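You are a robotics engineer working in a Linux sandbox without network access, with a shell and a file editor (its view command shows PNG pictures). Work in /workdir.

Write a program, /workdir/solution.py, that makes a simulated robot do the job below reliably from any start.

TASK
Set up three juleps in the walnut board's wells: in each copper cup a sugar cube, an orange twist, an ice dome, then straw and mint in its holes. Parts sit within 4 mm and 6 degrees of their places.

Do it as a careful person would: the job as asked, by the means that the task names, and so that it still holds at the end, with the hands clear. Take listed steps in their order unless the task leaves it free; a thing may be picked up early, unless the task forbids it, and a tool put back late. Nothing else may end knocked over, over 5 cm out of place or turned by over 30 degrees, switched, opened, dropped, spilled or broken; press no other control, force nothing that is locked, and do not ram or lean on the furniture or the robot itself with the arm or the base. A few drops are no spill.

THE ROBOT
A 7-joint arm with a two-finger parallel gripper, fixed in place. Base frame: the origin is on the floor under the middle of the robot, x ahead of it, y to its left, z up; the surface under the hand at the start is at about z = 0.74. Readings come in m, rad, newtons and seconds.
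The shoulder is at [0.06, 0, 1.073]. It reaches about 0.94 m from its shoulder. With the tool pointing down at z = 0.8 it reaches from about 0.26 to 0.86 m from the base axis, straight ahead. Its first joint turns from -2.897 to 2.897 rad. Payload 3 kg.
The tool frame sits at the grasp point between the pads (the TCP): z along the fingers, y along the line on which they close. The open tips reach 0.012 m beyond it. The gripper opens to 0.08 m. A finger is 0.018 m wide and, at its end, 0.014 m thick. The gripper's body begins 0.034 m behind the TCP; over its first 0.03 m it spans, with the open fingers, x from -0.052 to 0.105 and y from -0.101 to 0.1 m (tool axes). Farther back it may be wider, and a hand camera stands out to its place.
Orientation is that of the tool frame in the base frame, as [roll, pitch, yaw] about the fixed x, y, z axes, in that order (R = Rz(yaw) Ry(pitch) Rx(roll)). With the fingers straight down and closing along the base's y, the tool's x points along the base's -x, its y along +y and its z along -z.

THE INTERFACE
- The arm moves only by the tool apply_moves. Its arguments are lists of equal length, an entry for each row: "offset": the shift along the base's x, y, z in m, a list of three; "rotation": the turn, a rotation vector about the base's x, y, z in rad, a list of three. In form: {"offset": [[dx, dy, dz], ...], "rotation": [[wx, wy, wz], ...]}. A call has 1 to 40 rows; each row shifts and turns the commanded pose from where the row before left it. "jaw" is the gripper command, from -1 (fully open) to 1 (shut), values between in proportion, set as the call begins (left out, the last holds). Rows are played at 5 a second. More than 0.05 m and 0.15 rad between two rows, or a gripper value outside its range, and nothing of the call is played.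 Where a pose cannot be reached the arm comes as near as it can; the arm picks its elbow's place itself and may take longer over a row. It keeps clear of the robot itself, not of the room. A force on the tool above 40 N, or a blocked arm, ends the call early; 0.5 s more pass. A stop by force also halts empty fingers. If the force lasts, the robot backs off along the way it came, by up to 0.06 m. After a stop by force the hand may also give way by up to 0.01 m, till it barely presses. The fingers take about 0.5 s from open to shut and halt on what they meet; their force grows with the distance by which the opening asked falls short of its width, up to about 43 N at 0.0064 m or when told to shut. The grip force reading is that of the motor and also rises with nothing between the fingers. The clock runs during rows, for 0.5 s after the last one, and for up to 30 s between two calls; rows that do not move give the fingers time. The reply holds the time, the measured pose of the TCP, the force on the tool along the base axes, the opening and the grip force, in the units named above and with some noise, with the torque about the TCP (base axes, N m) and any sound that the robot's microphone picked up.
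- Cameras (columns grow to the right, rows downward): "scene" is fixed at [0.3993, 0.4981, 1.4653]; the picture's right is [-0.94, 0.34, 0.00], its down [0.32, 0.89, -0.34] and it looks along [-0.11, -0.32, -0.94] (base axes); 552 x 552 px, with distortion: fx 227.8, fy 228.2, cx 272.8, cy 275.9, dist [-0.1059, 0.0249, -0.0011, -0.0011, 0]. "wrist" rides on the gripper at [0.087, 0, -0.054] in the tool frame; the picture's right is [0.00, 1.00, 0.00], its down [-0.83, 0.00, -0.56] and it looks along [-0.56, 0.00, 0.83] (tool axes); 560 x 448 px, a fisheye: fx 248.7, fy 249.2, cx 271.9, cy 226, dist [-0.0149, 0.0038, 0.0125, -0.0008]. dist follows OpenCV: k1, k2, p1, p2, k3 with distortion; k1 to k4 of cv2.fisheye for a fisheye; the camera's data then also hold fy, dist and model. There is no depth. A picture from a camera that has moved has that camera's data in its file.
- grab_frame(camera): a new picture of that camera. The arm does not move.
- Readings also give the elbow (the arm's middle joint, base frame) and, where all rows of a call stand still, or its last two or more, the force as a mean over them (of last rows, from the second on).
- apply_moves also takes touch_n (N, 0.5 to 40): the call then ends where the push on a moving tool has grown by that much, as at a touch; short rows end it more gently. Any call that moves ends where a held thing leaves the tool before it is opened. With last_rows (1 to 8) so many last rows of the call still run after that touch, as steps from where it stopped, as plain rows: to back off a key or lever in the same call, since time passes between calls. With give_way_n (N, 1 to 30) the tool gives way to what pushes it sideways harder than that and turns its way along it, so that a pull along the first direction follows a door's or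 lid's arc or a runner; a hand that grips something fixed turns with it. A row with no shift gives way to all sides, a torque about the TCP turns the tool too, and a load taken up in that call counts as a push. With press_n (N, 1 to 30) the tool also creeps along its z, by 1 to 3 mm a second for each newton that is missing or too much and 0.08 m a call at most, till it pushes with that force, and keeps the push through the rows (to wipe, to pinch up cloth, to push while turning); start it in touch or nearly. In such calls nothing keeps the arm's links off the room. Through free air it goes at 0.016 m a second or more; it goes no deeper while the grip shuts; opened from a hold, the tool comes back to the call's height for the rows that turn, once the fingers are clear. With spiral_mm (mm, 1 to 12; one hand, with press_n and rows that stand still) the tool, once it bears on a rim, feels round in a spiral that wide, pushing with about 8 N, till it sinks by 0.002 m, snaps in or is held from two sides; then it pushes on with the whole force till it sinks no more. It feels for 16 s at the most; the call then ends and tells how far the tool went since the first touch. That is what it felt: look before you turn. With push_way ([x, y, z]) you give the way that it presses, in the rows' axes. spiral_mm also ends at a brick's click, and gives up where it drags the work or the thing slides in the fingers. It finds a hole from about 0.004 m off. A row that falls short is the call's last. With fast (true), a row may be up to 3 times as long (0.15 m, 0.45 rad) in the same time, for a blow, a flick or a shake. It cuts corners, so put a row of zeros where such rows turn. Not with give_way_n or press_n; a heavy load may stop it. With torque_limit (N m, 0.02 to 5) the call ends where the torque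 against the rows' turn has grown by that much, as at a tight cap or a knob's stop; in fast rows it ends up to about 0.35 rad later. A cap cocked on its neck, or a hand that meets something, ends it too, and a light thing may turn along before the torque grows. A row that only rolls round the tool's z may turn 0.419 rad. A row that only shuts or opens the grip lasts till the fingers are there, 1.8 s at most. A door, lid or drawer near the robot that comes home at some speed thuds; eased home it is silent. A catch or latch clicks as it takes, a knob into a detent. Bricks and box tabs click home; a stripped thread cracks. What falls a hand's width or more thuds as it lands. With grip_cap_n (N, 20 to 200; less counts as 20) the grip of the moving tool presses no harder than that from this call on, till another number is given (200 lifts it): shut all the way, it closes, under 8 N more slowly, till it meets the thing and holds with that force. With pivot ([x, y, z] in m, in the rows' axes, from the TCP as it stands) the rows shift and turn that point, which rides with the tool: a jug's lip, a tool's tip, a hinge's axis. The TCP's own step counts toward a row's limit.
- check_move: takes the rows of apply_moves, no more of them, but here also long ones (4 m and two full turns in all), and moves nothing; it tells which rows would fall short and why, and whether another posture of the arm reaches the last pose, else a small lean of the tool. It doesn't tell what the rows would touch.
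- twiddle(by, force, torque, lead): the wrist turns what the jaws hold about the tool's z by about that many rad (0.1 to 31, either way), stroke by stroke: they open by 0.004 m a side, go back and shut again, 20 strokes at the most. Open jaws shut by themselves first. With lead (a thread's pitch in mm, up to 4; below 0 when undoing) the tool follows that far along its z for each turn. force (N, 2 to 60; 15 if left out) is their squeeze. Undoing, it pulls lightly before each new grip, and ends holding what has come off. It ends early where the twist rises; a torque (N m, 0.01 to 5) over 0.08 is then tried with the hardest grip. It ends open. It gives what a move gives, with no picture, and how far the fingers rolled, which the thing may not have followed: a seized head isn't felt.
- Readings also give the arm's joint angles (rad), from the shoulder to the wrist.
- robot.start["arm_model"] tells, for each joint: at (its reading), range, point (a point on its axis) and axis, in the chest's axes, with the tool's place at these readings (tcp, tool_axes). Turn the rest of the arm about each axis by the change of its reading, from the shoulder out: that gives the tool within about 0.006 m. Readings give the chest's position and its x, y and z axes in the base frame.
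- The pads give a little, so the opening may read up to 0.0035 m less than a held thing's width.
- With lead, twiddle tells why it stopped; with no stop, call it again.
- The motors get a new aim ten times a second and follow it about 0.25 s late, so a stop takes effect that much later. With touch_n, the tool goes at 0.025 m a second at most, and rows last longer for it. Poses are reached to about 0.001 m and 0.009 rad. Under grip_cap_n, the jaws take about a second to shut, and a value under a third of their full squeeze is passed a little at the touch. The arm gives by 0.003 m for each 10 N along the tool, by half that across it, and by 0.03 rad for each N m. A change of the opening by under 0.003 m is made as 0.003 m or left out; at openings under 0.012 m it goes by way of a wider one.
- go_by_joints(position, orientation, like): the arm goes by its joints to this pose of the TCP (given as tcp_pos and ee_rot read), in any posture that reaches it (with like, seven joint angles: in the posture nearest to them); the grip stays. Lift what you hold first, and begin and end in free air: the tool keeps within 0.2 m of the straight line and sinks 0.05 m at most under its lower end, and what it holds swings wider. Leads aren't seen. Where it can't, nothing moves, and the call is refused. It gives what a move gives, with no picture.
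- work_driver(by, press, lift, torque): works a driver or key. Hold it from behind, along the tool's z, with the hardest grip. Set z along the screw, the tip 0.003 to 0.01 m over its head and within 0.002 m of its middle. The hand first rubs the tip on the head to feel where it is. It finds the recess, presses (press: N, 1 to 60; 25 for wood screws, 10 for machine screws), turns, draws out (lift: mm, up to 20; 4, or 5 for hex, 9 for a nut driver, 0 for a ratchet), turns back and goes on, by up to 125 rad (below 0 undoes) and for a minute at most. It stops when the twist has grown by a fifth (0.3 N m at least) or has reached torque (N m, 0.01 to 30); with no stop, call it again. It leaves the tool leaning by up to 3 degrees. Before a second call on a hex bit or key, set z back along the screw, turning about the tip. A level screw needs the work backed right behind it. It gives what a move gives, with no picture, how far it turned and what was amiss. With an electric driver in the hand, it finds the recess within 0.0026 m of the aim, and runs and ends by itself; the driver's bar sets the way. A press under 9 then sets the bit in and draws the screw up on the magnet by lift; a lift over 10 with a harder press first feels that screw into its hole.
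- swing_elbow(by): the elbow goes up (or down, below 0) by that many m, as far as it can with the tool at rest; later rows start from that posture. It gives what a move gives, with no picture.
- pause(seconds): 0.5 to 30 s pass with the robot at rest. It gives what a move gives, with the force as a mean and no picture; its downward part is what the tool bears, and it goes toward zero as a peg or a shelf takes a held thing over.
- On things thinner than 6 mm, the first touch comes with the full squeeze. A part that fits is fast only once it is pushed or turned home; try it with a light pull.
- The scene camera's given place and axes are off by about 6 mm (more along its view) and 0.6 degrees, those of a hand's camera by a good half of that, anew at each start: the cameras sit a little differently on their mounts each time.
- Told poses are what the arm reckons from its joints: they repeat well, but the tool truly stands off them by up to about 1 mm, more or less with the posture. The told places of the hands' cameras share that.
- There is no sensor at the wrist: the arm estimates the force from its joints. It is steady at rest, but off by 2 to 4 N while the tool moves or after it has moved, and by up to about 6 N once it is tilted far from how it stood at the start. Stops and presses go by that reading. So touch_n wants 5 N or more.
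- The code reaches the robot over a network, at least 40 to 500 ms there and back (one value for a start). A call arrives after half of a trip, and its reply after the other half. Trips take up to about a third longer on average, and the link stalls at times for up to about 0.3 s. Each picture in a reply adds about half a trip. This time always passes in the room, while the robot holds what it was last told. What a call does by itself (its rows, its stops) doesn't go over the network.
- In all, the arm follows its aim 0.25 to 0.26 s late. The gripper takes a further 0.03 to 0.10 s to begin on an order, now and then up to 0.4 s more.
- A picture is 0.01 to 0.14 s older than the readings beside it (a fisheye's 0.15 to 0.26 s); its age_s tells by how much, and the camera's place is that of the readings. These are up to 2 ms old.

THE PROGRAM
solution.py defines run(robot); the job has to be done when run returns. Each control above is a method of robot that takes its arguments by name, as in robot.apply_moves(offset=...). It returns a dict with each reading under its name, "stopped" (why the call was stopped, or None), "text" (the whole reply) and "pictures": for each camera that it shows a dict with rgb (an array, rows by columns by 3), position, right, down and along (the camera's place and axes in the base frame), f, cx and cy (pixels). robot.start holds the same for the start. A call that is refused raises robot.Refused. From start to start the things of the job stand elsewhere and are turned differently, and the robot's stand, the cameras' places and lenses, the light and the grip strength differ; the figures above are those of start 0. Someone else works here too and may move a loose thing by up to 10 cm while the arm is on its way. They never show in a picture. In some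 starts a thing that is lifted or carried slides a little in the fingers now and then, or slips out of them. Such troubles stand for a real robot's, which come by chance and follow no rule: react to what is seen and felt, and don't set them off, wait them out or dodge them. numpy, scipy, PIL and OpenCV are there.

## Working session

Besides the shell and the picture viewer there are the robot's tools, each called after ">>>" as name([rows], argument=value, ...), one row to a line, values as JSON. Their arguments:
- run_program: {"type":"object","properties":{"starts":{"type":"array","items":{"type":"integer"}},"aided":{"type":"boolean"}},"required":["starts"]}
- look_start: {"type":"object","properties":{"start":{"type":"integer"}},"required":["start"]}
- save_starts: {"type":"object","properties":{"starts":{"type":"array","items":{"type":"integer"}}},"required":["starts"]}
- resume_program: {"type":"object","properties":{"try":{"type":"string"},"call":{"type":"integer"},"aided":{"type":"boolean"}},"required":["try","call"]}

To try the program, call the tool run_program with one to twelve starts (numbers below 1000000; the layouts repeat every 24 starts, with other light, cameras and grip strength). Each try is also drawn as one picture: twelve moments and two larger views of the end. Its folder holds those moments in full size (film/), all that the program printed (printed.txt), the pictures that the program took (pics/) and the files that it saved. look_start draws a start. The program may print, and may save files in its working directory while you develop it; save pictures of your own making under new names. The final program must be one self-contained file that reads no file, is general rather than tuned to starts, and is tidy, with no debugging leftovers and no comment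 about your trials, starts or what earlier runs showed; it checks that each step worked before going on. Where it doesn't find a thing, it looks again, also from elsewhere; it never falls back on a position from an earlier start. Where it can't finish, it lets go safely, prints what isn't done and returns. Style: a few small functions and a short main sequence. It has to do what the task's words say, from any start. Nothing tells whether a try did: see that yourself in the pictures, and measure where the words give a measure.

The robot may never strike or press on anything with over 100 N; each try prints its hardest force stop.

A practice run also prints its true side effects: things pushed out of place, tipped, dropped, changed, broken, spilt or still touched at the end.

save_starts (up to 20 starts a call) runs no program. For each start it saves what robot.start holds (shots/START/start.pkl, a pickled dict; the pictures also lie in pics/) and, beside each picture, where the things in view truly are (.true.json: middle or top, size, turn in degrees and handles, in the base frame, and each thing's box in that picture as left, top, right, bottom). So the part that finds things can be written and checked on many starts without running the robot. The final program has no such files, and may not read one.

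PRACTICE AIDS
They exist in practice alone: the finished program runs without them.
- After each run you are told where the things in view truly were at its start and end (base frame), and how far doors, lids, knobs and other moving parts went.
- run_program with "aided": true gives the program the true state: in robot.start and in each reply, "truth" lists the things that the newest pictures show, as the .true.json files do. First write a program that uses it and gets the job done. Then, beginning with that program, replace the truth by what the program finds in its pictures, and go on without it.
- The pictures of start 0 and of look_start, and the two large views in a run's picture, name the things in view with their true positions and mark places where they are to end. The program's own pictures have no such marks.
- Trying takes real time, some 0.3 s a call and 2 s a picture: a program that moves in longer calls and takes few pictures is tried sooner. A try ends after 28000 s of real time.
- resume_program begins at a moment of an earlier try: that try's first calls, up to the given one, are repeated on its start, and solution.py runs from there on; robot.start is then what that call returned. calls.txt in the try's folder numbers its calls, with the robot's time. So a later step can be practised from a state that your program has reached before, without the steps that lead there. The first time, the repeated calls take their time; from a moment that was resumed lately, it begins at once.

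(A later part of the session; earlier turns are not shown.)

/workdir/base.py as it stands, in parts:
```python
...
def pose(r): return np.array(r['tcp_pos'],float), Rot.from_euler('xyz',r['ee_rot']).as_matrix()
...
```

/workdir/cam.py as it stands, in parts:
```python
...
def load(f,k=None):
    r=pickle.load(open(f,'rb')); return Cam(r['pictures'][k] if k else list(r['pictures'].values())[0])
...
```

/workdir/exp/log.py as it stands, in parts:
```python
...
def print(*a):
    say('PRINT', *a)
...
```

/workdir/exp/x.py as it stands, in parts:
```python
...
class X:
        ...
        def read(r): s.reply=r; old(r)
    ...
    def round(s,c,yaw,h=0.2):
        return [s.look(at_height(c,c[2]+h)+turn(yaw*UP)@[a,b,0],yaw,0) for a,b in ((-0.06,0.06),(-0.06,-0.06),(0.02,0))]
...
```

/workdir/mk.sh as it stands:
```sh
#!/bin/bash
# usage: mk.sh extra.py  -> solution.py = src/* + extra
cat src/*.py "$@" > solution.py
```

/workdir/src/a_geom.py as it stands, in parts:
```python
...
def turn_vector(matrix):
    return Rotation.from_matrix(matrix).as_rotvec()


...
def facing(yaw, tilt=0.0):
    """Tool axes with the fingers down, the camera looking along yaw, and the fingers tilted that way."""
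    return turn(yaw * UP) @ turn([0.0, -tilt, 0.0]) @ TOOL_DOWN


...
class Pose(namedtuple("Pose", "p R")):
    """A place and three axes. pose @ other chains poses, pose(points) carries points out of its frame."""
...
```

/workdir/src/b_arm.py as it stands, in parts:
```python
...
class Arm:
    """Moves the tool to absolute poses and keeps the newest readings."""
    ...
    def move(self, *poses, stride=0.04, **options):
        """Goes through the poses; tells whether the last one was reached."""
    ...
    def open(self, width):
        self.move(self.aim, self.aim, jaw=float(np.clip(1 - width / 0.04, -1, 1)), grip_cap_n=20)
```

```bash
cd /workdir; cat src/g_room.py exp/log.py exp/x.py dev.py; ls toy runs
```

```text
# ------------------------------------------------------------------ what stands on the counter

class Pair:
    """The heights that two pictures, taken side by side from one level, show by stereo."""
    CELL, LEVEL, RANGE = 0.0013, COUNTER - 0.012, 128

    def __init__(self, a, b):
        self.lens, base = a.place, apart(a.place, b.place)
        self.along = heading(bearing(b.place - a.place))
        self.across = np.cross(UP, self.along)
        x, y = np.meshgrid(np.arange(-0.3 - self.RANGE * self.CELL, 0.4, self.CELL), np.arange(-0.36, 0.36, self.CELL))
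        plane = at_height(a.place, self.LEVEL) + x[..., None] * self.along + y[..., None] * self.across
        self.corner = plane[0, 0]
        spots = [picture.pixels(plane) for picture in (a, b)]
        left, right = (np.uint8(np.clip(110 * np.sqrt(p.at(p.rgb, at) / 50), 0, 255)) for p, at in zip((a, b), spots))
        matcher = cv2.StereoSGBM_create(0, self.RANGE, 5, P1=300, P2=2400, disp12MaxDiff=1, uniquenessRatio=10,
                                        speckleWindowSize=60, speckleRange=2, mode=cv2.STEREO_SGBM_MODE_SGBM_3WAY)
        shift = matcher.compute(left, right) / 16.0
        free = [cv2.erode(p.at(p.free, at), np.ones((7, 7))) > 0 for p, at in zip((a, b), spots)]
        rows, columns = np.indices(shift.shape)
        known = (shift > 0) & free[0] & free[1][rows, np.clip(columns - shift.astype(int), 0, columns)]
        rise = shift * self.CELL / (base + shift * self.CELL)
        points = plane + (self.lens - plane) * rise[..., None]
        self.height = np.where(known, points[..., 2], np.nan).astype(np.float32)
        raised = points[..., 2] > COUNTER + 0.012
        self.points = np.vstack([points[::2, ::2][(known & raised)[::2, ::2]],
                                 points[::12, ::12][(known & ~raised)[::12, ::12]]])

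    def gap(self, points):
        """How far below the points the surface is seen, along the lines of sight; nan where unknown."""
        spot = self.lens + (points - self.lens) * ((self.LEVEL - self.lens[2]) / (points[:, 2:] - self.lens[2]))
        cells = np.round([(spot - self.corner) @ self.across / self.CELL, (spot - self.corner) @ self.along / self.CELL])
        return points[:, 2] - ndimage.map_coordinates(self.height, cells, order=0, cval=np.nan)


def surfaces(pictures):
    """Points on the counter and on what stands there, where the stereo pairs of a row of pictures agree."""
    pairs = [Pair(a, b) for a, b in zip(pictures, pictures[1:])
             if 0.03 < apart(a.place, b.place) < 0.12 and abs(a.place[2] - b.place[2]) < 0.004]
    points = np.vstack([pair.points for pair in pairs])
    points = points[np.unique(np.round(points / 0.003) @ [1e6, 1e3, 1], return_index=True)[1]]
    agree = through = 0
    for pair in pairs:
        gap = pair.gap(points)
        agree, through = agree + (np.abs(gap) < 0.005), through + (gap > 0.012)
    return points[(agree >= 3) & (agree > 0.8 * through)]


def with_cards(points, middle, far):
    """Carries the leaning cards at the back on up to their tops, which lie too near the camera for stereo."""
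    cards = points[((points - middle) @ far > 0.15) & (points[:, 2] > COUNTER + 0.045)][::3]
    slope = UP + np.tan(np.radians(30)) * far
    return np.vstack([points] + [(cards + rise * slope)[cards[:, 2] + rise < 1.01] for rise in np.arange(0, 0.22, 0.01)])


def hand_skin(width):
    """Points on the fingers, the gripper's body, the camera and the wrist, in the tool frame."""
    boxes = [([-0.021, -0.102, -0.044], [0.021, 0.102, -0.034], 0.005),
             ([-0.032, -0.104, -0.1], [0.032, 0.104, -0.042], 0.006),
             ([-0.052, -0.021, -0.085], [0.11, 0.021, -0.041], 0.006)]
    for side in (-1, 1):
        for back, front, thick in ((0.002, FINGERTIP, 0.015), (-0.01, 0.002, 0.02), (-0.034, -0.01, 0.026)):
            boxes.append(([-PAD[0], side * width / 2, back], [PAD[0], side * (width / 2 + thick), front], 0.004))
    wrist = [radius * circle(40) - back * UP for back, radius in zip(np.arange(0.1, 0.3, 0.01), [0.047] * 5 + [0.062] * 15)]
    return np.vstack([box_skin(*box) for box in boxes] + wrist)


class Relief:
    """The height of everything on the counter, to keep the hand and its load clear of it."""
    MARGINS = (0.0, 0.003, 0.006, 0.010, 0.016)
    FINES = (12.0, 3.0, 1.2, 0.5, 0.2)

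    def __init__(self, points, parts, middle):
        self.grid = Grid(middle, 0.8, 0.002)
        low = points[:, 2] < COUNTER + 0.018
        self.counter = cv2.morphologyEx(self.drawn(points), cv2.MORPH_CLOSE, self.disc(0.02)) > 0
        own = cv2.dilate(self.drawn(np.vstack([part.pose(skin(part.kind)) for part in parts])), self.disc(0.011))
        dish = self.drawn(np.array([part.pose(0.02 * UP) for part in parts if part.kind in (CUBE, TWIST)]).reshape(-1, 3))
        dish = cv2.dilate(dish, self.disc(0.045))
        self.taken = (dish > 0) | (own > COUNTER + 0.06)
        own = np.maximum(own + 0.008, dish)
        self.fixed = cv2.dilate(self.drawn(points[~low & (points[:, 2] > own[self.cells(points)])]), np.ones((2, 2)))
        self.stand(parts)

    def disc(self, radius):
        size = 2 * int(np.ceil(radius / self.grid.cell)) + 1
        return cv2.getStructuringElement(cv2.MORPH_ELLIPSE, (size, size))

    def cells(self, points):
        cells = np.clip(np.round(self.grid.cells(points)).astype(int), 0, self.grid.size - 1)
        return cells[..., 1], cells[..., 0]

    def drawn(self, points):
        image = np.zeros((self.grid.size, self.grid.size), np.float32)
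        np.maximum.at(image, self.cells(points), points[:, 2].astype(np.float32))
        return image

    def stand(self, parts):
        """Takes these parts as standing among the fixed things."""
        heights = np.maximum(self.fixed, self.drawn(np.vstack([part.pose(skin(part.kind)) for part in parts])))
        self.ceilings = [cv2.dilate(heights, self.disc(margin)) + margin for margin in self.MARGINS]
        return self

    def fine(self, points):
        """A cost that grows as the points come near to anything, or to what stands above them."""
        if points[:, 2].min() < COUNTER + 0.001:
            return np.inf
        cells = self.cells(points)
        depths = [(ceiling[cells] - points[:, 2]).max() for ceiling in self.ceilings]
        return sum(fine * (0.3 + 0.7 * ramp(depth, 0, 0.015)) for fine, depth in zip(self.FINES, depths) if depth > 0)

    def open_spots(self):
        """Places on the bare counter, those with the most room round them first."""
        def room(blocked):
            return cv2.distanceTransform(np.uint8(~blocked), cv2.DIST_L2, 5) * self.grid.cell

        level = np.minimum(room(~self.counter), room(self.taken | (self.ceilings[0] > 0)))
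        return self.grid.peaks(np.minimum(level, 0.09) + 0.2 * np.minimum(room(self.ceilings[0] > COUNTER + 0.04), 0.2)
                               + 0.01 * level, 0.06, 0.02, COUNTER, most=60)

    def headroom(self, points):
        """How far the points have to be raised to pass over everything."""
        return (np.maximum(self.ceilings[-1][self.cells(points)], COUNTER + 0.03) - points[:, 2]).max()


# ---------------------------------------------------------------- development log
import pickle, sys, traceback, time
np.set_printoptions(linewidth=200, suppress=True, precision=1)
LOG = dict(frames=[], events=[], calls=[], tag=[], truth={})
_out = open('log.txt', 'w')
def say(*a):
    _print('%4d %6.1f' % (len(LOG['calls']), LOG['calls'][-1]['time_s'] if LOG['calls'] else 0), *a, file=_out, flush=True)
_print = print
def print(*a):
    say('PRINT', *a)
NAMES = {'copper cup': 'cup', 'sugar cube': 'cube', 'orange twist': 'twist', 'ice dome': 'dome', 'straw': 'straw', 'mint stalk': 'mint', 'walnut board': 'board'}
def true_of(part, at=None):
    at = part.middle if at is None else at
    T = [t for t in LOG.get('T', []) if NAMES[part.kind.name] in t['name'] and 'block' not in t['name']]
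    return min(T, key=lambda t: np.linalg.norm(t['centre'] - at), default=None)
def versus(part):
    t = true_of(part)
    if t is None: return 'no truth'
    return 'true-est %s yaw %.0f tilt %d' % ((t['centre'] - part.middle) * 1e3, np.degrees(wrap(np.radians(t['yaw']) - part.yaw, 2 * np.pi / part.kind.turns)), t['tilt'])
class Spy:
    def __init__(s, robot): s.r = robot; s.start = robot.start; s.Refused = robot.Refused
    def __getattr__(s, name):
        f = getattr(s.r, name)
        def call(**k):
            r = f(**k)
            LOG['calls'].append({**{q: r.get(q) for q in ('time_s', 'tcp_pos', 'ee_rot', 'contact_force', 'grip_width', 'finger_force', 'stopped', 'joint angles', 'sound')}, 'name': name, 'tag': '/'.join(LOG['tag'])})
            if r.get('time_s') is None: LOG['calls'][-1]['time_s'] = LOG['calls'][-2]['time_s']
            if name == 'grab_frame': LOG['T'] = r.get('truth', [])
            if r.get('stopped'): say('STOP', '/'.join(LOG['tag']), r['stopped'][:150], r.get('contact_force'), r.get('tcp_pos'))
            if r.get('sound'): say('SOUND', r['sound'])
            return r
        return call
def traced(name, after=None, owner=None):
    f = getattr(owner, name) if owner else globals()[name]
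    def g(*a, **k):
        LOG['tag'].append(name)
        try: r = f(*a, **k)
        finally: LOG['tag'].pop()
        if after: after(r, *a, **k)
        return r
    setattr(owner, name, g) if owner else globals().__setitem__(name, g)
def _frame(r, hand):
    rec = dict(call=len(LOG['calls']), p=hand.pose.p, R=hand.pose.R, width=hand.width, tag='/'.join(LOG['tag']), truth=LOG['T'], step=LOG.get('step'),
               load=hand.load and hand.load.kind.name, held=hand.load and tuple(hand.held), cam={k: v for k, v in r[0].items() if k != 'rgb'})
    LOG['frames'].append(rec); LOG['mount'], LOG['white'] = hand.mount, hand.white
    if hand.load:
        q = Part(hand.load.kind, [0, 0, 0]); q.pose = hand.pose @ hand.held; t = true_of(q)
        if t: say('   held', rec['tag'], 'off', (t['centre'] - q.middle) @ hand.pose.R * 1e3, 'tilt %d/%.0f' % (t['tilt'], np.degrees(np.arccos(min(q.way[2], 1)))), 'yaw %.0f' % np.degrees(wrap(np.radians(t['yaw']) - q.yaw, 2 * np.pi / q.kind.turns)), 'w %.1f f %.1f' % (hand.width * 1e3, hand.squeeze), 'level', turn_vector(q.pose.R @ turn(-q.yaw * UP))[:2] * 1e3 if q.way[2] > 0.99 else '')
def _inspect(r, counter, kind, well):
    seat = counter.seat(kind, well); q = Part(kind, seat.p, bearing(seat.R[:, 0]))
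    say('   inspect', kind.name, well, 'TRUE vs seat:', versus(q), '| seen', r and ('foot %s mid %s yaw %.1f tilt %.1f q %.2f' % ((r.foot - seat.p) @ seat.R * 1e3, (r.middle - q.middle) @ seat.R * 1e3, np.degrees(wrap(r.yaw - q.yaw, 2 * np.pi / kind.turns)), np.degrees(np.arccos(r.way[2])), r.quality)))
    LOG['events'].append(('inspect', len(LOG['frames']), kind.name, well, tuple(seat), true_of(q)))
def _survey(c, hand):
    say('survey mount', hand.mount * 1e3, [(NAMES[k.name], sum(p.kind is k for p in c.loose)) for k in KINDS[1:]], 'board %.0f' % np.degrees(wrap(c.board.yaw - c.far + np.pi / 2)))
    LOG['counter'] = c
traced('frame', _frame, Hand)
traced('survey', _survey)
traced('inspect', _inspect)
traced('look_closely', lambda r, c, part, *a: say('   close', versus(part)))
traced('plan', lambda r, c, part, *a, **k: say('   plan', part.middle * 1e3, '%.1f' % r[0], '' if r[1] is None else 'tilt %.2f' % np.arccos(-r[1].R[2, 2])))
traced('settle', lambda r, h, pose, *a, **k: r or say('   unsettled', '/'.join(LOG['tag']), (pose.p - h.pose.p) * 1e3, turn_vector(pose.R @ h.pose.R.T) * 1e3), Hand)
for _n in ('take', 'put', 'stand_up'): traced(_n)
_fit = fit
def fit(counter, kind, well):
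    LOG['step'] = (kind.name, well); say('FIT', kind.name, well); return _fit(counter, kind, well)
_run = run
def run(robot):
    t = time.time()
    try: _run(Spy(robot))
    except Exception: say(traceback.format_exc()); _print('CRASH')
    say('END real %.0f' % (time.time() - t))
    c = LOG.pop('counter', None)
    if c: LOG.update(middle=c.middle, far=c.far, fixed=c.hand.relief.fixed)
    LOG['start'] = {k: v for k, v in robot.start.items() if k != 'pictures'}
    pickle.dump(LOG, open('log.pkl', 'wb'))

import pickle
np.set_printoptions(linewidth=170,suppress=True,precision=4)
class X:
    def __init__(s,robot):
        s.robot=robot
        robot.start.setdefault('arm_model',None)
        if robot.start['arm_model'] is None:
            robot.start['arm_model']=MODEL; keep=robot.start['ee_rot']; robot.start['ee_rot']=[3.141,0,-3.141]; s.a=Arm(robot); robot.start['ee_rot']=keep; s.a.read(robot.start); s.a.aim=s.a.pose
        else: s.a=Arm(robot)
        s.K=s.a.joints; s.mount=np.zeros(6); s.white=None; s.views=[]; s.n=0
        old=s.a.read
        def read(r): s.reply=r; old(r)
        s.a.read=read
    def snap(s,show=(),name=None):
        s.a.move(s.a.aim,s.a.aim)
        r=s.robot.grab_frame(camera='wrist'); s.T=r.get('truth',[]); f=r['pictures']['wrist']
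        s.views.append(dict(pic=f,p=s.a.pose.p,R=s.a.pose.R,width=s.a.width,name=name,truth=s.T))
        for t in s.T:
            if any(k in t['name'] for k in show) and apart(t['centre'],s.a.pose.p)<0.09: print('   T',len(s.views)-1,t['name'],t['centre'],t['yaw'],t['tilt'],'in hand',s.a.pose.inverse()(t['centre']))
        if s.white is None: s.white=white_of([f])
        return Picture(f,s.a.pose,s.a.width,s.mount,s.white)
    def look(s,c,yaw,tilt):
        for pull,more in [(pull,more) for pull in np.arange(0,0.3,0.02) for more in (0,0.15,0.3)]:
            R=facing(yaw,tilt+more); P=Pose(c-pull*heading(s.K.azimuth(c))-R@LENS,R)
            if s.K.solve(P) is not None: break
        s.a.move(P); return s.snap()
    def cal(s):
        P=[s.look(s.K.shoulder*[1,1,0]+r*heading(az)+1.14*UP,az+yaw,-0.15) for az,r,yaw in [(-0.1,0.42,0),(0.15,0.55,0.7),(0.4,0.45,0),(0.6,0.58,-0.7),(0.85,0.45,0)]]
        s.white=white_of([v['pic'] for v in s.views]); s.mount=calibrate(P); print('mount',s.mount,s.white)
    def round(s,c,yaw,h=0.2):
        return [s.look(at_height(c,c[2]+h)+turn(yaw*UP)@[a,b,0],yaw,0) for a,b in ((-0.06,0.06),(-0.06,-0.06),(0.02,0))]
    def log(s,w):
        a=s.a; print(w,'t %.1f'%s.reply['time_s'],a.pose.p,'F',s.reply['contact_force'],'w',a.width,a.squeeze,s.reply['stopped'] or '', s.reply.get('sound',''))
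    def over(s,P,z=1.03):
        return s.a.move(Pose(at_height(s.a.aim.p,z),s.a.aim.R),Pose(at_height(P.p,z),P.R))
    def done(s): pickle.dump(dict(views=s.views,mount=s.mount,white=s.white),open('views.pkl','wb'))
MODEL={'at': [-0.09425, -0.4304, -0.02548, 2.53771, -0.01169, 1.03481, -0.11153], 'range': [[-2.86234, 2.86234], [-1.72788, 1.72788], [-2.86234, 2.86234], [0.10472, 3.03687], [-2.86234, 2.86234], [-0.57596, 3.12414], [-3.64774, 2.07694]], 'point': [[0.06, 0.0, 0.0], [0.06, 0.0, 0.0], [-0.0713, 0.0124, 0.2872], [0.0031, 0.0033, 0.3216], [0.3729, -0.039, 0.1962], [0.3729, -0.039, 0.1962], [0.4603, -0.0487, 0.0891]], 'axis': [[0.0, 0.0, 1.0], [0.094, 0.9956, 0.0], [-0.4154, 0.0392, 0.9088], [0.1171, 0.9931, 0.0107], [0.8541, -0.0952, -0.5113], [0.1112, 0.9938, 0.0006], [-0.0006, 0.0006, -1.0]], 'slides': [False, False, False, False, False, False, False], 'tcp': [0.4603, -0.0487, -0.0109], 'tool_axes': [[-1.0, -0.0001, 0.0006], [-0.0001, 1.0, 0.0006], [-0.0006, 0.0006, -1.0]]}
def in_hand(pic,kind,part,grip):
    layer=[(leaf if kind is MINT else soot)(pic)]
    low,high,share=fit_line([pic],layer,part(0.008*UP),part((grip-0.025)*UP),kind.outline[0][1])
    way=unit(high-low); foot,sharp=line_end([pic],layer,low-0.008*way,-way,0.012)
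    top=high+0.025*way; top=top+(part(grip*UP)-top)@way*way
    ray=unit(foot-pic.place); b=ray@(top-pic.place); d=b+np.sqrt(max(b*b-((top-pic.place)**2).sum()+grip**2,0))
    foot=pic.place+d*ray; way=unit(top-foot)
    return Pose(foot,turn(swing(part.R[:,2],way))@part.R),share,sharp
def settle(a,P,n=6):
    a.move(P)
    for k in range(n):
        dp=P.p-a.pose.p; dr=turn_vector(P.R@a.pose.R.T)
        if np.abs(dp).max()<0.0004 and np.abs(dr).max()<0.004: break
        a.move(Pose(a.aim.p+0.8*dp,turn(0.8*dr)@a.aim.R))
def fit_planted(kind,pictures,seat):
    layers=[(leaf if kind is MINT else soot)(p) for p in pictures]
    heights=np.linspace(0.062,0.09 if kind is MINT else 0.118,8)
    grid=np.stack(np.meshgrid(*[np.linspace(-1,1,n) for n in (7,7,13,13)]),-1).reshape(-1,4)
    mouth,lean=np.c_[0.0045*grid[:,:2],0*grid[:,0]],np.c_[0.16*grid[:,2:],0*grid[:,0]+1]
    lines=seat+mouth[:,None]+0.056*UP+(heights-0.056)[:,None]*lean[:,None]
    best=lines[blend(pictures,[cv2.GaussianBlur(l,(0,0),2) for l in layers],lines).mean(1).argmax()]
    low,high,share=fit_line(pictures,layers,best[0],best[-1],kind.outline[0][1])
    way=unit(high-low)
    return Part(kind,low+way*(seat[2]-low[2])/way[2],way=way,quality=share)
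import glob,pickle,time,sys
exec(''.join(open(f).read() for f in sorted(glob.glob('/workdir/src/*.py'))))
COUNTER=0.74
def loadset(s,mount=None):
    d=pickle.load(open(f'/workdir/data/s{s}.pkl','rb'))
    if mount is None:
        try: mount=pickle.load(open('/workdir/data/mounts.pkl','rb'))[s]
        except Exception: mount=np.zeros(6)
    white=white_of([v['pic'] for v in d['views']])
    P=[Picture(v['pic'],Pose(v['p'],v['R']),v['width'],mount,white) for v in d['views']]
    return P,d
def truth(d,name): return [t for t in d['truth'] if name in t['name']]
def save(f,im): cv2.imwrite('/workdir/v/'+f,np.clip(im,0,255).astype(np.uint8)[...,::-1] if im.ndim==3 else np.clip(im,0,255).astype(np.uint8))
def tile(ims,cols):
    ims=list(ims)
    while len(ims)%cols: ims.append(np.zeros_like(ims[0]))
    return np.vstack([np.hstack(ims[i:i+cols]) for i in range(0,len(ims),cols)])
np.set_printoptions(linewidth=170,suppress=True,precision=2)
runs:
003_start12
004_start17
005_start17
006_start22
007_start11
008_start24
008_start28
008_start30
009_start25
009_start26
009_start27
009_start29
009_start31
009_start32
009_start33
009_start34
009_start35
009_start36
009_start37
010_start38
010_start39
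010_start40
010_start41
010_start42
010_start43
010_start44
010_start45
010_start46
010_start47
011_start3
012_start6
013_start3
014_start0
014_start10
014_start18
014_start22
014_start23
014_start5
014_start7
014_start8
015_start18
016_start18
017_start18
018_start18
019_start51
019_start57
019_start64
019_start70
020_start16
021_start17
022_start17
023_start17
024_start17
025_start17
026_start17
027_start48
027_start65
028_start48

toy:
drop.py
```

```bash
cd /workdir; cat toy/drop.py; ls runs/028_start48 runs/028_start48/film; grep -n "inspect\|held" runs/028_start48/log.txt | head -70
```

```text
import mujoco,numpy as np,itertools
from scipy.spatial.transform import Rotation as Ro
def model(dt,solref,floor,multi,cone):
    g={'cyl':'<geom type="cylinder" size="0.025 0.002" pos="0 0 0.002" mass="0.04"/>','box':'<geom type="box" size="0.025 0.025 0.002" pos="0 0 0.002" mass="0.04"/>'}[floor]
    return mujoco.MjModel.from_xml_string(f'''<mujoco><option timestep="{dt}" cone="{cone}" impratio="10" integrator="implicitfast"><flag multiccd="{multi}"/></option>
<default><geom solref="{solref} 1" solimp="0.95 0.99 0.001" friction="0.8 0.005 0.0001" condim="4"/></default>
<worldbody><geom type="box" size="1 1 0.02" pos="0 0 -0.02"/><body><freejoint/>{g}</body><body pos="0.009 0 0.1"><freejoint/><geom type="box" size="0.0075 0.0075 0.0075" mass="0.004"/></body></worldbody></mujoco>''')
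rng=np.random.default_rng(0)
for dt,solref,floor,multi in [(0.002,0.004,'cyl','enable'),(0.002,0.01,'cyl','enable'),(0.001,0.004,'cyl','enable'),(0.002,0.004,'box','enable'),(0.002,0.01,'box','enable'),(0.002,0.004,'cyl','disable')]:
    m=model(dt,solref,floor,multi,'elliptic'); row=[]
    for tilt in (0,0.5,1,2,3,4,6,10,20):
        ok=0
        for k in range(30):
            d=mujoco.MjData(m); a=rng.uniform(0,6.28); d.qpos[9]=0.1+rng.uniform(0,0.003)
            d.qpos[10:14]=np.roll(Ro.from_rotvec(np.array([np.cos(a),np.sin(a),0])*tilt*1e-3).as_quat(),1)
            mujoco.mj_step(m,d,int(0.6/dt))
            ok+= np.hypot(d.qpos[7]-0.009,d.qpos[8])<0.003 and 2*np.arccos(min(1,abs(d.qpos[10])))<0.09
        row.append(int(ok))
    print(dt,solref,floor,multi,row)
runs/028_start48:
calls.txt
film
film.png
log.pkl
log.txt
pics
printed.txt
solution.py

runs/028_start48/film:
00_0s.png
01_49s.png
02_84s.png
03_158s.png
04_219s.png
05_337s.png
06_461s.png
07_664s.png
08_785s.png
09_970s.png
10_1135s.png
11_1385s.png
7: 136  150.1    held put off [0.6 0.  0.8] tilt 0/0 yaw 2 w 57.6 f 16.9 level [-0.4  0. ]
8: 139  154.4    held put off [0.6 0.2 0.4] tilt 0/0 yaw 2 w 57.6 f 16.7 level [ 1.1 -1.1]
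10: 145  159.0    held put off [ 0.4 -0.4 -0. ] tilt 0/0 yaw 2 w 57.6 f 17.1 level [-4.  -0.2]
11: 156  169.2    inspect copper cup 2 TRUE vs seat: true-est [-0.5  0.6 -0.5] yaw 2 tilt 0 | seen foot [-0.5  0.6 -0.2] mid [-0.5  0.6 -0.2] yaw 0.6 tilt 0.0 q 0.94
17: 182  198.0    held put off [ 1.2 -0.3 -0.8] tilt 1/0 yaw 1 w 59.2 f 16.4 level [0.4 0.1]
18: 185  202.8    held put off [ 1.2 -0.2 -0.9] tilt 1/0 yaw 2 w 59.2 f 16.8 level [2.5 0.3]
21: 194  209.8    held put off [ 1.2 -0.7 -0.9] tilt 1/0 yaw 2 w 59.2 f 17.1 level [2.5 0.3]
22: 205  219.0    inspect copper cup 1 TRUE vs seat: true-est [-0.9  0.7 -0.5] yaw 2 tilt 0 | seen foot [-0.6 -0.2 -0.5] mid [-0.6 -0.2 -0.5] yaw 0.6 tilt 0.0 q 0.94
26: 229  243.9    held put off [0.2 0.7 0.7] tilt 0/0 yaw 1 w 59.2 f 16.9 level [3.1 1.8]
27: 232  249.1    held put off [ 0.5 -0.5  0.7] tilt 0/0 yaw 1 w 59.2 f 16.7 level [ 2.5 -2.6]
30: 239  254.9    held put off [ 0.7 -0.1  0.1] tilt 0/0 yaw 1 w 59.2 f 16.4 level [ 3.9 -4. ]
31: 250  264.5    inspect copper cup 0 TRUE vs seat: true-est [-0.4  0.8 -0.5] yaw 1 tilt 0 | seen foot [-0.8  0.4 -0.2] mid [-0.8  0.4 -0.2] yaw 0.6 tilt 0.0 q 0.98
37: 271  292.1    held put off [ 0.3  0.7 -0.9] tilt 0/0 yaw 0 w 14.4 f 20.3 level [-0.3 -0.3]
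38: 274  295.8    held put off [-0.2  0.3  0.2] tilt 0/0 yaw 1 w 14.4 f 20.2 level [-8.2  0.4]
41: 308  322.4    held put off [-0.1  1.  -0.2] tilt 0/0 yaw 0 w 14.4 f 20.7 level [ 6.1 -1. ]
42: 319  330.9    inspect sugar cube 2 TRUE vs seat: true-est [ 1.9 16.2  5.7] yaw -16 tilt 138 | seen None
47: 340  355.6    held put off [-0.3 -0.1  0.3] tilt 0/0 yaw -1 w 14.4 f 20.6 level [-0.4  0.4]
48: 343  359.7    held put off [-0.5  0.1 -0.5] tilt 0/0 yaw 0 w 14.4 f 20.8 level [ 2.5 -4. ]
50: 374  383.9    held put off [-0.6  0.2 -0.1] tilt 0/0 yaw -0 w 14.4 f 20.6 level [-1.  -3.2]
51: 385  392.7    inspect sugar cube 1 TRUE vs seat: true-est [13.1 13.7  0. ] yaw -0 tilt 0 | seen None
56: 411  422.5    held put off [-0.5  0.5 -0.5] tilt 0/0 yaw 0 w 14.4 f 16.6 level [-1.9 -3. ]
57: 414  427.0    held put off [-0.2  0.4  0.1] tilt 0/0 yaw 0 w 14.4 f 16.6 level [-2.4  1.9]
59: 446  452.1    held put off [ 0.5  0.6 -0.3] tilt 0/0 yaw 1 w 14.4 f 16.6 level [-1.8 -0.4]
60: 457  460.8    inspect sugar cube 0 TRUE vs seat: true-est [-0.7  3.3 -0.3] yaw -0 tilt 0 | seen None
67: 483  489.4    held put off [ 2.  -0.2 -0.4] tilt 0/0 yaw 0 w 14.0 f 18.5 level [ 5.9 -6.4]
68: 486  493.3    held put off [ 1.5  0.5 -0.5] tilt 1/0 yaw -0 w 14.0 f 18.9 level [3.3 3.8]
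71: 520  519.7    held put off [ 1.9 -0.1 -0.2] tilt 0/0 yaw -0 w 14.0 f 18.8 level [-3.9  1.2]
72: 531  528.4    inspect orange twist 2 TRUE vs seat: true-est [  4.7 -12.7   5.2] yaw -6 tilt 90 | seen None
77: 553  554.4    held put off [ 2.6 -0.1 -0.2] tilt 0/0 yaw -180 w 14.0 f 18.5 level [ 1.1 -1.1]
78: 556  561.8    held put off [ 4.  -0.3 -0.5] tilt 0/0 yaw 180 w 14.0 f 18.6 level [2.5 0.3]
80: 580  580.7    held put off [3.5 0.  0.3] tilt 0/0 yaw 180 w 14.0 f 19.1 level [ 1.1 -1.1]
81: 591  589.5    inspect orange twist 1 TRUE vs seat: true-est [-1.1  2.8 15.5] yaw -168 tilt 60 | seen None
86: 617  615.8    held put off [ 2.2  0.2 -0.1] tilt 0/1 yaw -0 w 14.0 f 18.9 level [-5.4  6.9]
87: 620  620.5    held put off [ 2.1  0.5 -0.2] tilt 0/0 yaw 0 w 14.0 f 18.9 level [1.7 3.9]
89: 646  640.6    held put off [ 3.   0.  -0.2] tilt 0/0 yaw -0 w 14.0 f 18.9 level [ 0.4 -0.4]
90: 657  649.2    inspect orange twist 0 TRUE vs seat: true-est [0.1 0.3 0.2] yaw 4 tilt 0 | seen None
97: 683  675.7    held put off [77.  43.7 49. ] tilt 0/0 yaw 1 w 57.2 f 20.3 level [ 3.5 -0.9]
98: 686  679.0    held put off [  7.  132.8 121.6] tilt 0/0 yaw 1 w 57.2 f 20.8 level [ 3.5 -1. ]
100: 692  685.0    held put off [  5.2 131.2  61.1] tilt 0/0 yaw 2 w 57.2 f 20.5 level [ 3.5 -1. ]
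101: 703  695.4    inspect ice dome 2 TRUE vs seat: true-est [ 30.4 127.9 -52.8] yaw 2 tilt 0 | seen foot [ 0.3  0.3 -0.1] mid [ 0.3  0.3 -0.1] yaw 0.2 tilt 0.0 q 1.00
106: 726  725.1    held put off [-0.4 -0.1 -0.8] tilt 0/0 yaw 0 w 57.2 f 20.3 level [-0.9 -3.4]
107: 729  728.7    held put off [-0.  -0.4 -1. ] tilt 0/0 yaw 1 w 57.2 f 20.5 level [ 1.9 -4.2]
110: 738  737.3    held put off [-0.6 -0.5 -0.7] tilt 0/0 yaw -0 w 57.2 f 20.5 level [ 0.8 -8. ]
111: 749  747.9    inspect ice dome 1 TRUE vs seat: true-est [-0.3 -0.6  0.5] yaw -0 tilt 0 | seen foot [ 0.3 -0.2  0.4] mid [ 0.3 -0.2  0.4] yaw -0.0 tilt 0.0 q 1.00
116: 775  773.5    held put off [ 0.4 -0.9  0.9] tilt 0/0 yaw 15 w 55.6 f 21.5 level [ 1.5 -6.2]
117: 778  777.3    held put off [-0.3  0.1  0.3] tilt 0/0 yaw 15 w 55.6 f 21.1 level [-0.2 -0.6]
120: 787  785.6    held put off [ 0.  -1.   0.4] tilt 0/0 yaw 16 w 55.6 f 21.8 level [0.1 0.4]
121: 798  796.0    inspect ice dome 0 TRUE vs seat: true-est [-1.2 -0.   0.2] yaw 16 tilt 0 | seen foot [ 0.  -0.  -0.2] mid [ 0.  -0.  -0.2] yaw 15.4 tilt 0.0 q 1.00
141: 885  894.3    held put off [1.9 1.  0.3] tilt 0/1 yaw -6 w 6.8 f 2.3 level [ 0.6 14.9]
142: 888  898.4    held put off [2.4 0.1 0.2] tilt 0/0 yaw -6 w 6.8 f 1.6 level [4.6 2.3]
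146: 897  905.6    held put off [ 0.3  0.  -6.3] tilt 3/0 yaw -6 w 6.8 f 2.3 level [-3.5  4.4]
147: 912  926.3    inspect straw 2 TRUE vs seat: true-est [  -0.8  109.8 -121.9] yaw -7 tilt 100 | seen None
153: 936  958.2    held put off [ 0.6  0.1 -0.8] tilt 83/83 yaw -1 w 29.6 f 17.9 level 
154: 940  970.0    held put off [-0.5 -0.1 -0.6] tilt 0/0 yaw -0 w 29.6 f 17.9 level [-5.   0.1]
157: 949  977.5    held put off [-0.3 -0.9 -0.4] tilt 0/0 yaw -0 w 29.6 f 18.0 level [-0.9 -1.9]
158: 964 1004.1    inspect mint stalk 2 TRUE vs seat: true-est [-1.2 -5.   0.1] yaw 0 tilt 7 | seen foot [-2.2  1.5  0. ] mid [ 3.6 -4.  -0.5] yaw 0.4 tilt 7.4 q 0.99
159: 976 1023.7    held stand_up off [ 0.2  0.5 -0.5] tilt 7/7 yaw -0 w 29.2 f 17.8 level [129.7   1.7]
161: 986 1032.0    held stand_up off [ 0.6  0.5 -0.4] tilt 0/0 yaw -1 w 29.2 f 17.9 level [0.3 5.4]
162:1001 1052.7    inspect mint stalk 2 TRUE vs seat: true-est [ 3.8 -1.   0.1] yaw -1 tilt 6 | seen foot [-2.2 -2.2  0. ] mid [ 3.8  2.5 -0.5] yaw 0.5 tilt 7.0 q 1.00
163:1014 1073.4    held stand_up off [ 1.2  0.3 -0.4] tilt 7/7 yaw -1 w 29.2 f 18.0 level [ 16.7 121.3]
164:1021 1079.4    held stand_up off [ 1.7  0.3 -0.7] tilt 0/0 yaw -1 w 29.2 f 18.3 level [0.4 2.6]
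165:1036 1100.2    inspect mint stalk 2 TRUE vs seat: true-est [-0.2 -5.   0.1] yaw -2 tilt 7 | seen foot [-2.   2.2  0. ] mid [ 3.9 -3.4 -0.5] yaw 0.4 tilt 7.5 q 1.00
167:1052 1123.5    held stand_up off [ 0.5 -0.7 -0.6] tilt 7/8 yaw -3 w 29.2 f 17.7 level [131.6   2.4]
168:1058 1128.7    held stand_up off [ 1.1  0.4 -0.1] tilt 1/0 yaw -2 w 29.2 f 17.3 level [0.9 0. ]
169:1073 1149.3    inspect mint stalk 2 TRUE vs seat: true-est [ 3.8 -1.   0.1] yaw -3 tilt 5 | seen foot [-2.3 -0.1  0. ] mid [ 3.9  2.  -0.3] yaw 0.5 tilt 6.0 q 1.00
170:1087 1171.2    held stand_up off [ 0.5 -0.4 -0.4] tilt 6/6 yaw -4 w 28.8 f 18.0 level [46.2 94.3]
172:1097 1179.5    held stand_up off [0.7 0.5 0.2] tilt 0/0 yaw -4 w 28.8 f 17.3 level [0.4 5.5]
185:1159 1254.4    held put off [-0.2  0.5 -0.4] tilt 0/1 yaw 7 w 6.8 f 1.0 level [-8.6  7.2]
```

View /workdir/start0/pics/000_scene.png

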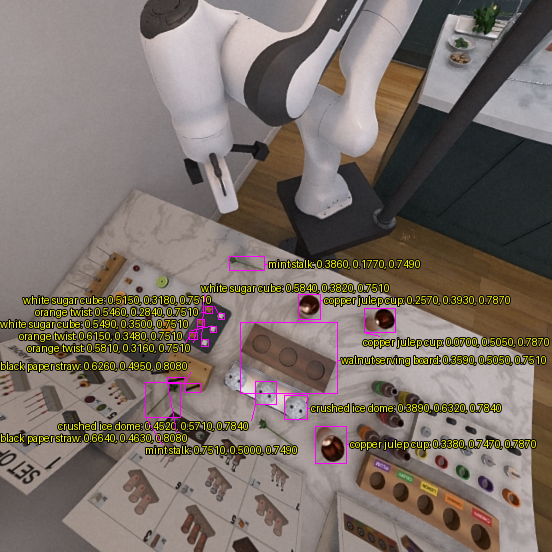

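```bash
cd /workdir; cat > t16.py <<'E'
import pickle,numpy as np
from scipy.spatial.transform import Rotation as Ro
np.set_printoptions(linewidth=200,suppress=True,precision=1)
L=pickle.load(open('runs/028_start48/log.pkl','rb'))
C=L['calls']
for i in range(272,310):
    c=C[i]
    if c['tcp_pos'] is None: print(i,c['name']); continue
    R=Ro.from_euler('xyz',c['ee_rot']).as_matrix()
    print(i,c['name'],c['time_s'],c['tag'],np.array(c['tcp_pos'])*1e3,R[:2,2]*1e3,np.array(c['joint angles'])*1e3)
print(L['frames'][50]['cam'])
E
python3 t16.py; sed -n 275,290p runs/028_start48/calls.txt | cut -c1-260; time python3 toy/drop.py
```

```text
272 apply_moves 295.8 put/frame [414.  436.6 880.7] [ -2.5 -10.3] [ 714.  332.  175. 2171. -101.  656.  183.]
273 grab_frame
274 apply_moves 296.8 put/settle [414.  436.6 872.2] [-3.9  4. ] [ 709.  347.  178. 2178.  -94.  625.  175.]
275 apply_moves 297.5 put/settle [415.5 436.4 868.8] [ 2.5 -2.6] [ 717.  354.  169. 2175. -106.  620.  195.]
276 apply_moves 298.3 put/settle [414.5 437.1 868.9] [ -2.5 -10.3] [ 717.  358.  171. 2168. -108.  632.  188.]
277 apply_moves 299.1 put/settle [415.7 436.3 868. ] [-4.6  1.9] [ 709.  358.  176. 2175.  -98.  618.  176.]
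278 apply_moves 299.9 put/settle [414.9 437.1 869.1] [-4.6  1.9] [ 709.  354.  176. 2175.  -96.  620.  178.]
279 apply_moves 300.7 put/settle [414.9 436.8 867.9] [ 2.5 -2.6] [ 716.  356.  171. 2175. -108.  616.  188.]
280 apply_moves 301.6 put [415.1 436.6 859.4] [ 2.5 -2.6] [ 717.  375.  168. 2175. -115.  599.  192.]
281 apply_moves 302.4 put/settle [414.5 436.5 860. ] [-6.1 -3.7] [ 714.  375.  171. 2171. -106.  611.  190.]
282 apply_moves 303.1 put/settle [414.7 436.5 860.3] [-4.6 -5.3] [ 714.  375.  171. 2171. -106.  609.  190.]
283 apply_moves 303.9 put/settle [415.1 437.4 860.3] [-1.1  4. ] [ 712.  375.  173. 2175. -106.  599.  182.]
284 apply_moves 304.7 put/settle [415.8 436.1 860.3] [-6.1 -3.7] [ 712.  375.  171. 2171. -106.  611.  190.]
285 apply_moves 305.5 put/settle [415.5 436.4 860.2] [ 2.5 -9.6] [ 719.  375.  166. 2171. -119.  609.  194.]
286 apply_moves 306.3 put/settle [414.7 437.  860.5] [0.3 5.4] [ 712.  372.  173. 2178. -106.  597.  183.]
287 apply_moves 307.1 put/settle [414.8 437.1 860.3] [-4.7 -5.2] [ 714.  375.  171. 2169. -106.  611.  192.]
288 apply_moves 307.9 put/settle [414.8 437.  860.5] [-3.3 -3.8] [ 714.  375.  171. 2171. -106.  609.  192.]
289 apply_moves 308.7 put/settle [415.7 436.5 860.5] [1.7 3.9] [ 710.  372.  173. 2178. -108.  597.  182.]
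290 apply_moves 309.5 put/settle [414.8 437.1 860.2] [-5.4 -4.5] [ 714.  375.  173. 2171. -108.  611.  185.]
291 apply_moves 310.2 put/settle [415.9 436.  860.5] [-3.3 -3.8] [ 712.  375.  171. 2169. -106.  611.  190.]
292 apply_moves 311.0 put/settle [414.6 436.8 860.3] [1.  3.2] [ 712.  372.  173. 2178. -108.  597.  183.]
293 apply_moves 311.8 put/settle [414.7 436.8 860.2] [-5.3 -4.6] [ 712.  375.  173. 2171. -108.  611.  185.]
294 apply_moves 312.6 put/settle [414.7 436.8 860.2] [-3.2 -3.9] [ 714.  375.  171. 2171. -106.  609.  192.]
295 apply_moves 313.4 put/settle [414.7 436.8 860.2] [-5.3 -4.6] [ 714.  375.  171. 2171. -106.  609.  192.]
296 apply_moves 314.2 put/settle [415.3 436.6 860.5] [ 8.2 -1.2] [ 717.  372.  168. 2178. -120.  595.  194.]
297 apply_moves 314.9 put/settle [415.  437.  860.4] [-4.7 -2.4] [ 712.  375.  175. 2171. -108.  609.  183.]
298 apply_moves 315.7 put/settle [414.9 436.9 860.4] [-4.7 -2.4] [ 712.  375.  173. 2171. -108.  609.  183.]
299 apply_moves 316.5 put/settle [414.9 436.9 860.4] [-4.7 -2.3] [ 714.  375.  173. 2171. -106.  609.  192.]
300 apply_moves 317.4 put/settle [415.5 436.6 860.4] [-0.3  4.7] [ 710.  372.  173. 2178. -106.  595.  190.]
301 apply_moves 318.2 put/settle [415.2 436.9 860.2] [ 2.5 -6.8] [ 719.  375.  168. 2169. -120.  609.  194.]
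302 apply_moves 319.0 put/settle [415.4 436.8 860.3] [-4.7 -2.4] [ 710.  375.  173. 2169. -108.  609.  183.]
303 apply_moves 319.8 put/settle [415.4 436.8 860.2] [-4.7 -2.3] [ 712.  375.  173. 2169. -106.  609.  192.]
304 apply_moves 320.6 put/settle [415.4 436.8 860.2] [-4.7 -2.3] [ 712.  375.  173. 2169. -106.  609.  190.]
305 apply_moves 321.4 put/settle [414.6 437.2 860.4] [-0.4  4.7] [ 710.  372.  175. 2178. -108.  595.  185.]
306 apply_moves 322.4 put/frame [414.6 437.1 860.3] [-1.1  4. ] [ 710.  374.  175. 2178. -108.  597.  185.]
307 grab_frame
308 apply_moves 323.5 put [414.  436.2 860. ] [ 7.5 -0.5] [ 717.  370.  169. 2182. -119.  593.  195.]
309 apply_moves 324.9 put [414.2 437.3 900.8] [ 7.5 -0.5] [ 705.  288.  185. 2175.  -93.  681.  178.]
{'position': array([0.3, 0.7, 1. ]), 'right': array([-0.3,  0.9,  0.2]), 'down': array([0.8, 0.1, 0.6]), 'along': array([ 0.5,  0.4, -0.8]), 'f': 248.7, 'cx': 271.9, 'cy': 226.0, 'fy': 249.2, 'dist': array([-0.,  0.,  0., -0.]), 'model': 'fisheye', 'age_s': 0.219}
275 296.8 s apply_moves
276 297.5 s apply_moves
277 298.3 s apply_moves
278 299.1 s apply_moves
279 299.9 s apply_moves
280 300.7 s apply_moves
281 301.6 s apply_moves
282 302.4 s apply_moves
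283 303.1 s apply_moves
284 303.9 s apply_moves
285 304.7 s apply_moves
286 305.5 s apply_moves
287 306.3 s apply_moves
288 307.1 s apply_moves
289 307.9 s apply_moves
290 308.7 s apply_moves
0.002 0.004 cyl enable [30, 30, 30, 20, 2, 6, 7, 7, 10]
0.002 0.01 cyl enable [30, 30, 30, 30, 30, 30, 30, 30, 30]
0.001 0.004 cyl enable [30, 30, 30, 30, 30, 30, 30, 30, 30]
0.002 0.004 box enable [30, 30, 30, 30, 30, 30, 30, 30, 30]
0.002 0.01 box enable [30, 30, 30, 30, 30, 30, 30, 30, 30]
0.002 0.004 cyl disable [22, 19, 26, 26, 25, 17, 18, 20, 22]
real	0m9.447s
user	0m9.265s
sys	0m0.084s
```

```bash
cd /workdir; cat > exp/l1.py <<'E'

def run(robot):
    np.set_printoptions(linewidth=200,suppress=True,precision=1)
    a=Arm(robot); P=Pose(np.array([0.415,0.437,0.98]),facing(0.9))
    a.move(P)
    def show(tag,r):
        a.read(r); print('%-8s'%tag,'%.1f'%r['time_s'],(a.pose.p-P.p)*1e3,turn_vector(a.pose.R@P.R.T)@P.R*1e3,np.round(np.array(r['joint angles'])*1e3).astype(int))
    def rows(rot,off=None,**k):
        rot=np.array(rot,float)@P.R.T
        return robot.apply_moves(offset=(np.zeros_like(rot) if off is None else np.array(off)).tolist(),rotation=rot.tolist(),**k)
    for i in range(8): show('zero',rows([[0,0,0]]))
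    for i in range(3): show('pause',robot.pause(seconds=3))
    for i in range(2): show('zero',rows([[0,0,0]]*10))
    for j in (0.5,0.6,0.5,0.6): show('jaw',rows([[0,0,0]]*2,jaw=j,grip_cap_n=20))
    for i in range(14): show('+1.5y',rows([[0,0.0015,0]]))
    for i in range(14): show('-1.5y',rows([[0,-0.0015,0]]))
    for i in range(4):
        amp=[0.03*(-0.7)**k for k in range(12)]+[0]
        show('dither',rows([[d,d,0] for d in np.diff([0]+amp)]))
    for i in range(4):
        rows([[0.04,0.04,0]]); show('slow',rows([[-0.004,-0.004,0]]*10))
    for i in range(4):
        rows([[0.04,0.04,0]]); show('fast',rows([[-0.04,-0.04,0]]))
E
./mk.sh exp/l1.py
```

```text
(no output)
```

>>> run_program(starts=[48])

```text
start 48: the program ran to its end; ended at 86 s after 66 calls; force stops 0; side effects: none; picture: runs/029_start48/film.png
truly, at the start (base frame, m): walnut serving board middle [0.359, 0.505, 0.751], turned -45.0 degrees; copper julep cup middle [0.257, 0.393, 0.787], turned 1.0 degrees; white sugar cube middle [0.515, 0.318, 0.751], turned -47.0 degrees; orange twist middle [0.546, 0.284, 0.751], turned -53.0 degrees; crushed ice dome middle [0.389, 0.632, 0.784], turned -44.0 degrees; black paper straw middle [0.626, 0.495, 0.808], turned -40.0 degrees; mint stalk middle [0.386, 0.177, 0.749], turned 53.0 degrees; copper julep cup middle [0.07, 0.505, 0.787], turned -133.0 degrees; white sugar cube middle [0.549, 0.35, 0.751], turned -40.0 degrees; orange twist middle [0.581, 0.316, 0.751], turned -47.0 degrees; crushed ice dome middle [0.452, 0.571, 0.784], turned -44.0 degrees; black paper straw middle [0.664, 0.463, 0.808], turned -40.0 degrees; mint stalk middle [0.751, 0.5, 0.749], turned -64.0 degrees; copper julep cup middle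 [0.338, 0.747, 0.787], turned -44.0 degrees; white sugar cube middle [0.584, 0.382, 0.751], turned -33.0 degrees; orange twist middle [0.615, 0.348, 0.751], turned -41.0 degrees
truly, at the end (base frame, m): walnut serving board middle [0.359, 0.505, 0.751], turned -45.0 degrees; copper julep cup middle [0.257, 0.393, 0.787], turned 1.0 degrees; white sugar cube middle [0.515, 0.318, 0.751], turned -47.0 degrees; orange twist middle [0.546, 0.284, 0.751], turned -53.0 degrees; crushed ice dome middle [0.389, 0.632, 0.784], turned -44.0 degrees; black paper straw middle [0.626, 0.495, 0.808], turned -40.0 degrees; mint stalk middle [0.386, 0.177, 0.749], turned 53.0 degrees; copper julep cup middle [0.07, 0.505, 0.787], turned -133.0 degrees; white sugar cube middle [0.549, 0.35, 0.751], turned -40.0 degrees; orange twist middle [0.581, 0.316, 0.751], turned -47.0 degrees; crushed ice dome middle [0.452, 0.571, 0.784], turned -44.0 degrees; black paper straw middle [0.664, 0.463, 0.808], turned -40.0 degrees; mint stalk middle [0.751, 0.5, 0.749], turned -64.0 degrees; copper julep cup middle [0.338, 0.747, 0.787], turned -44.0 degrees; white sugar cube middle [0.584, 0.382, 0.751], turned -33.0 degrees; orange twist middle [0.615, 0.348, 0.751], turned -41.0 degrees
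 1.4] [ 737  162  157 2107  -35  892   14]
+1.5y    40.1 [0.3 0.6 0.1] [ 1.6 18.   0.4] [ 737  162  157 2107  -35  892   14]
+1.5y    40.9 [0.3 0.6 0.1] [ 1.6 18.   0.4] [ 737  162  157 2107  -35  892   14]
+1.5y    41.7 [0.3 0.6 0.1] [ 1.6 18.   0.4] [ 737  162  157 2107  -35  892   14]
+1.5y    42.5 [0.3 0.6 0.1] [ 1.6 18.   0.4] [ 737  162  157 2107  -35  892   14]
-1.5y    43.3 [0.3 0.6 0.1] [ 1.6 18.   0.4] [ 737  162  157 2107  -35  892   14]
-1.5y    44.0 [0.3 0.6 0.1] [ 1.6 18.   0.4] [ 737  162  157 2107  -35  892   14]
-1.5y    44.8 [0.3 0.6 0.1] [ 1.6 18.   0.4] [ 737  162  157 2107  -35  892   14]
-1.5y    45.6 [0.3 0.6 0.1] [ 1.6 18.   0.4] [ 737  162  157 2107  -35  892   14]
-1.5y    46.4 [0.3 0.6 0.1] [ 1.6 18.   0.4] [ 737  162  157 2107  -35  892   14]
-1.5y    47.2 [0.3 0.6 0.1] [0.6 9.  1.4] [ 735  159  157 2115  -33  880   14]
-1.5y    48.0 [0.2 0.5 0.1] [0.6 9.  1.4] [ 735  159  157 2115  -33  880   14]
-1.5y    48.8 [0.2 0.5 0.1] [0.6 9.  1.4] [ 735  159  157 2115  -33  880   14]
-1.5y    49.6 [0.2 0.5 0.1] [0.6 9.  1.4] [ 735  159  157 2115  -33  880   14]
-1.5y    50.4 [0.2 0.5 0.1] [0.6 9.  1.4] [ 735  159  157 2115  -33  880   14]
-1.5y    51.2 [0.2 0.5 0.1] [0.6 9.  1.4] [ 735  159  157 2115  -33  880   14]
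-1.5y    52.0 [0.1 0.3 0. ] [-0.6 -0.   1.4] [ 735  154  157 2124  -31  867   12]
-1.5y    52.7 [0.2 0.4 0.1] [-0.6 -0.   1.4] [ 735  154  157 2122  -31  867   12]
-1.5y    53.5 [0.2 0.4 0.1] [-0.6 -0.   1.4] [ 735  154  157 2122  -31  867   12]
dither   56.7 [0.6 0.5 0.2] [-0.6 -0.   1.4] [ 733  155  159 2122  -31  867   12]
dither   59.9 [ 0.7  0.  -0.1] [-0.6  2.   1.4] [ 731  155  161 2122  -33  869   12]
dither   63.1 [0.1 0.1 0.1] [-1.6 -3.  -0.6] [ 728  152  164 2128  -30  862    9]
dither   66.3 [0.2 0.2 0.3] [-0.4 -2.  -0.6] [ 726  154  168 2124  -33  866   10]
slow     69.6 [-0.2  0.4 -0.2] [-0.6 -2.  -0.6] [ 724  154  169 2126  -35  864   12]
slow     73.0 [0.  0.5 0. ] [-1.6  3.  -0.6] [ 723  155  171 2121  -31  871    9]
slow     76.4 [0.4 0.1 0.2] [ 3.6 -2.  -0.6] [ 721  154  171 2126  -38  866   16]
slow     79.8 [0.7 0.3 0.2] [0.4 3.  1.4] [ 719  157  173 2119  -35  871   12]
fast     81.3 [ 0.8  0.5 -0.4] [-0.6  3.   1.4] [ 717  157  175 2121  -35  871   12]
fast     82.9 [ 0.4  0.2 -0.3] [-1.6 -0.   1.4] [ 716  155  176 2124  -35  866   12]
fast     84.5 [ 0.1  0.2 -0.8] [-1.6 -0.   1.4] [ 714  155  178 2124  -33  866   12]
fast     86.0 [ 0.1  0.3 -0.3] [ 3.6  3.  -0.6] [ 714  155  180 2121  -40  871   17]
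```

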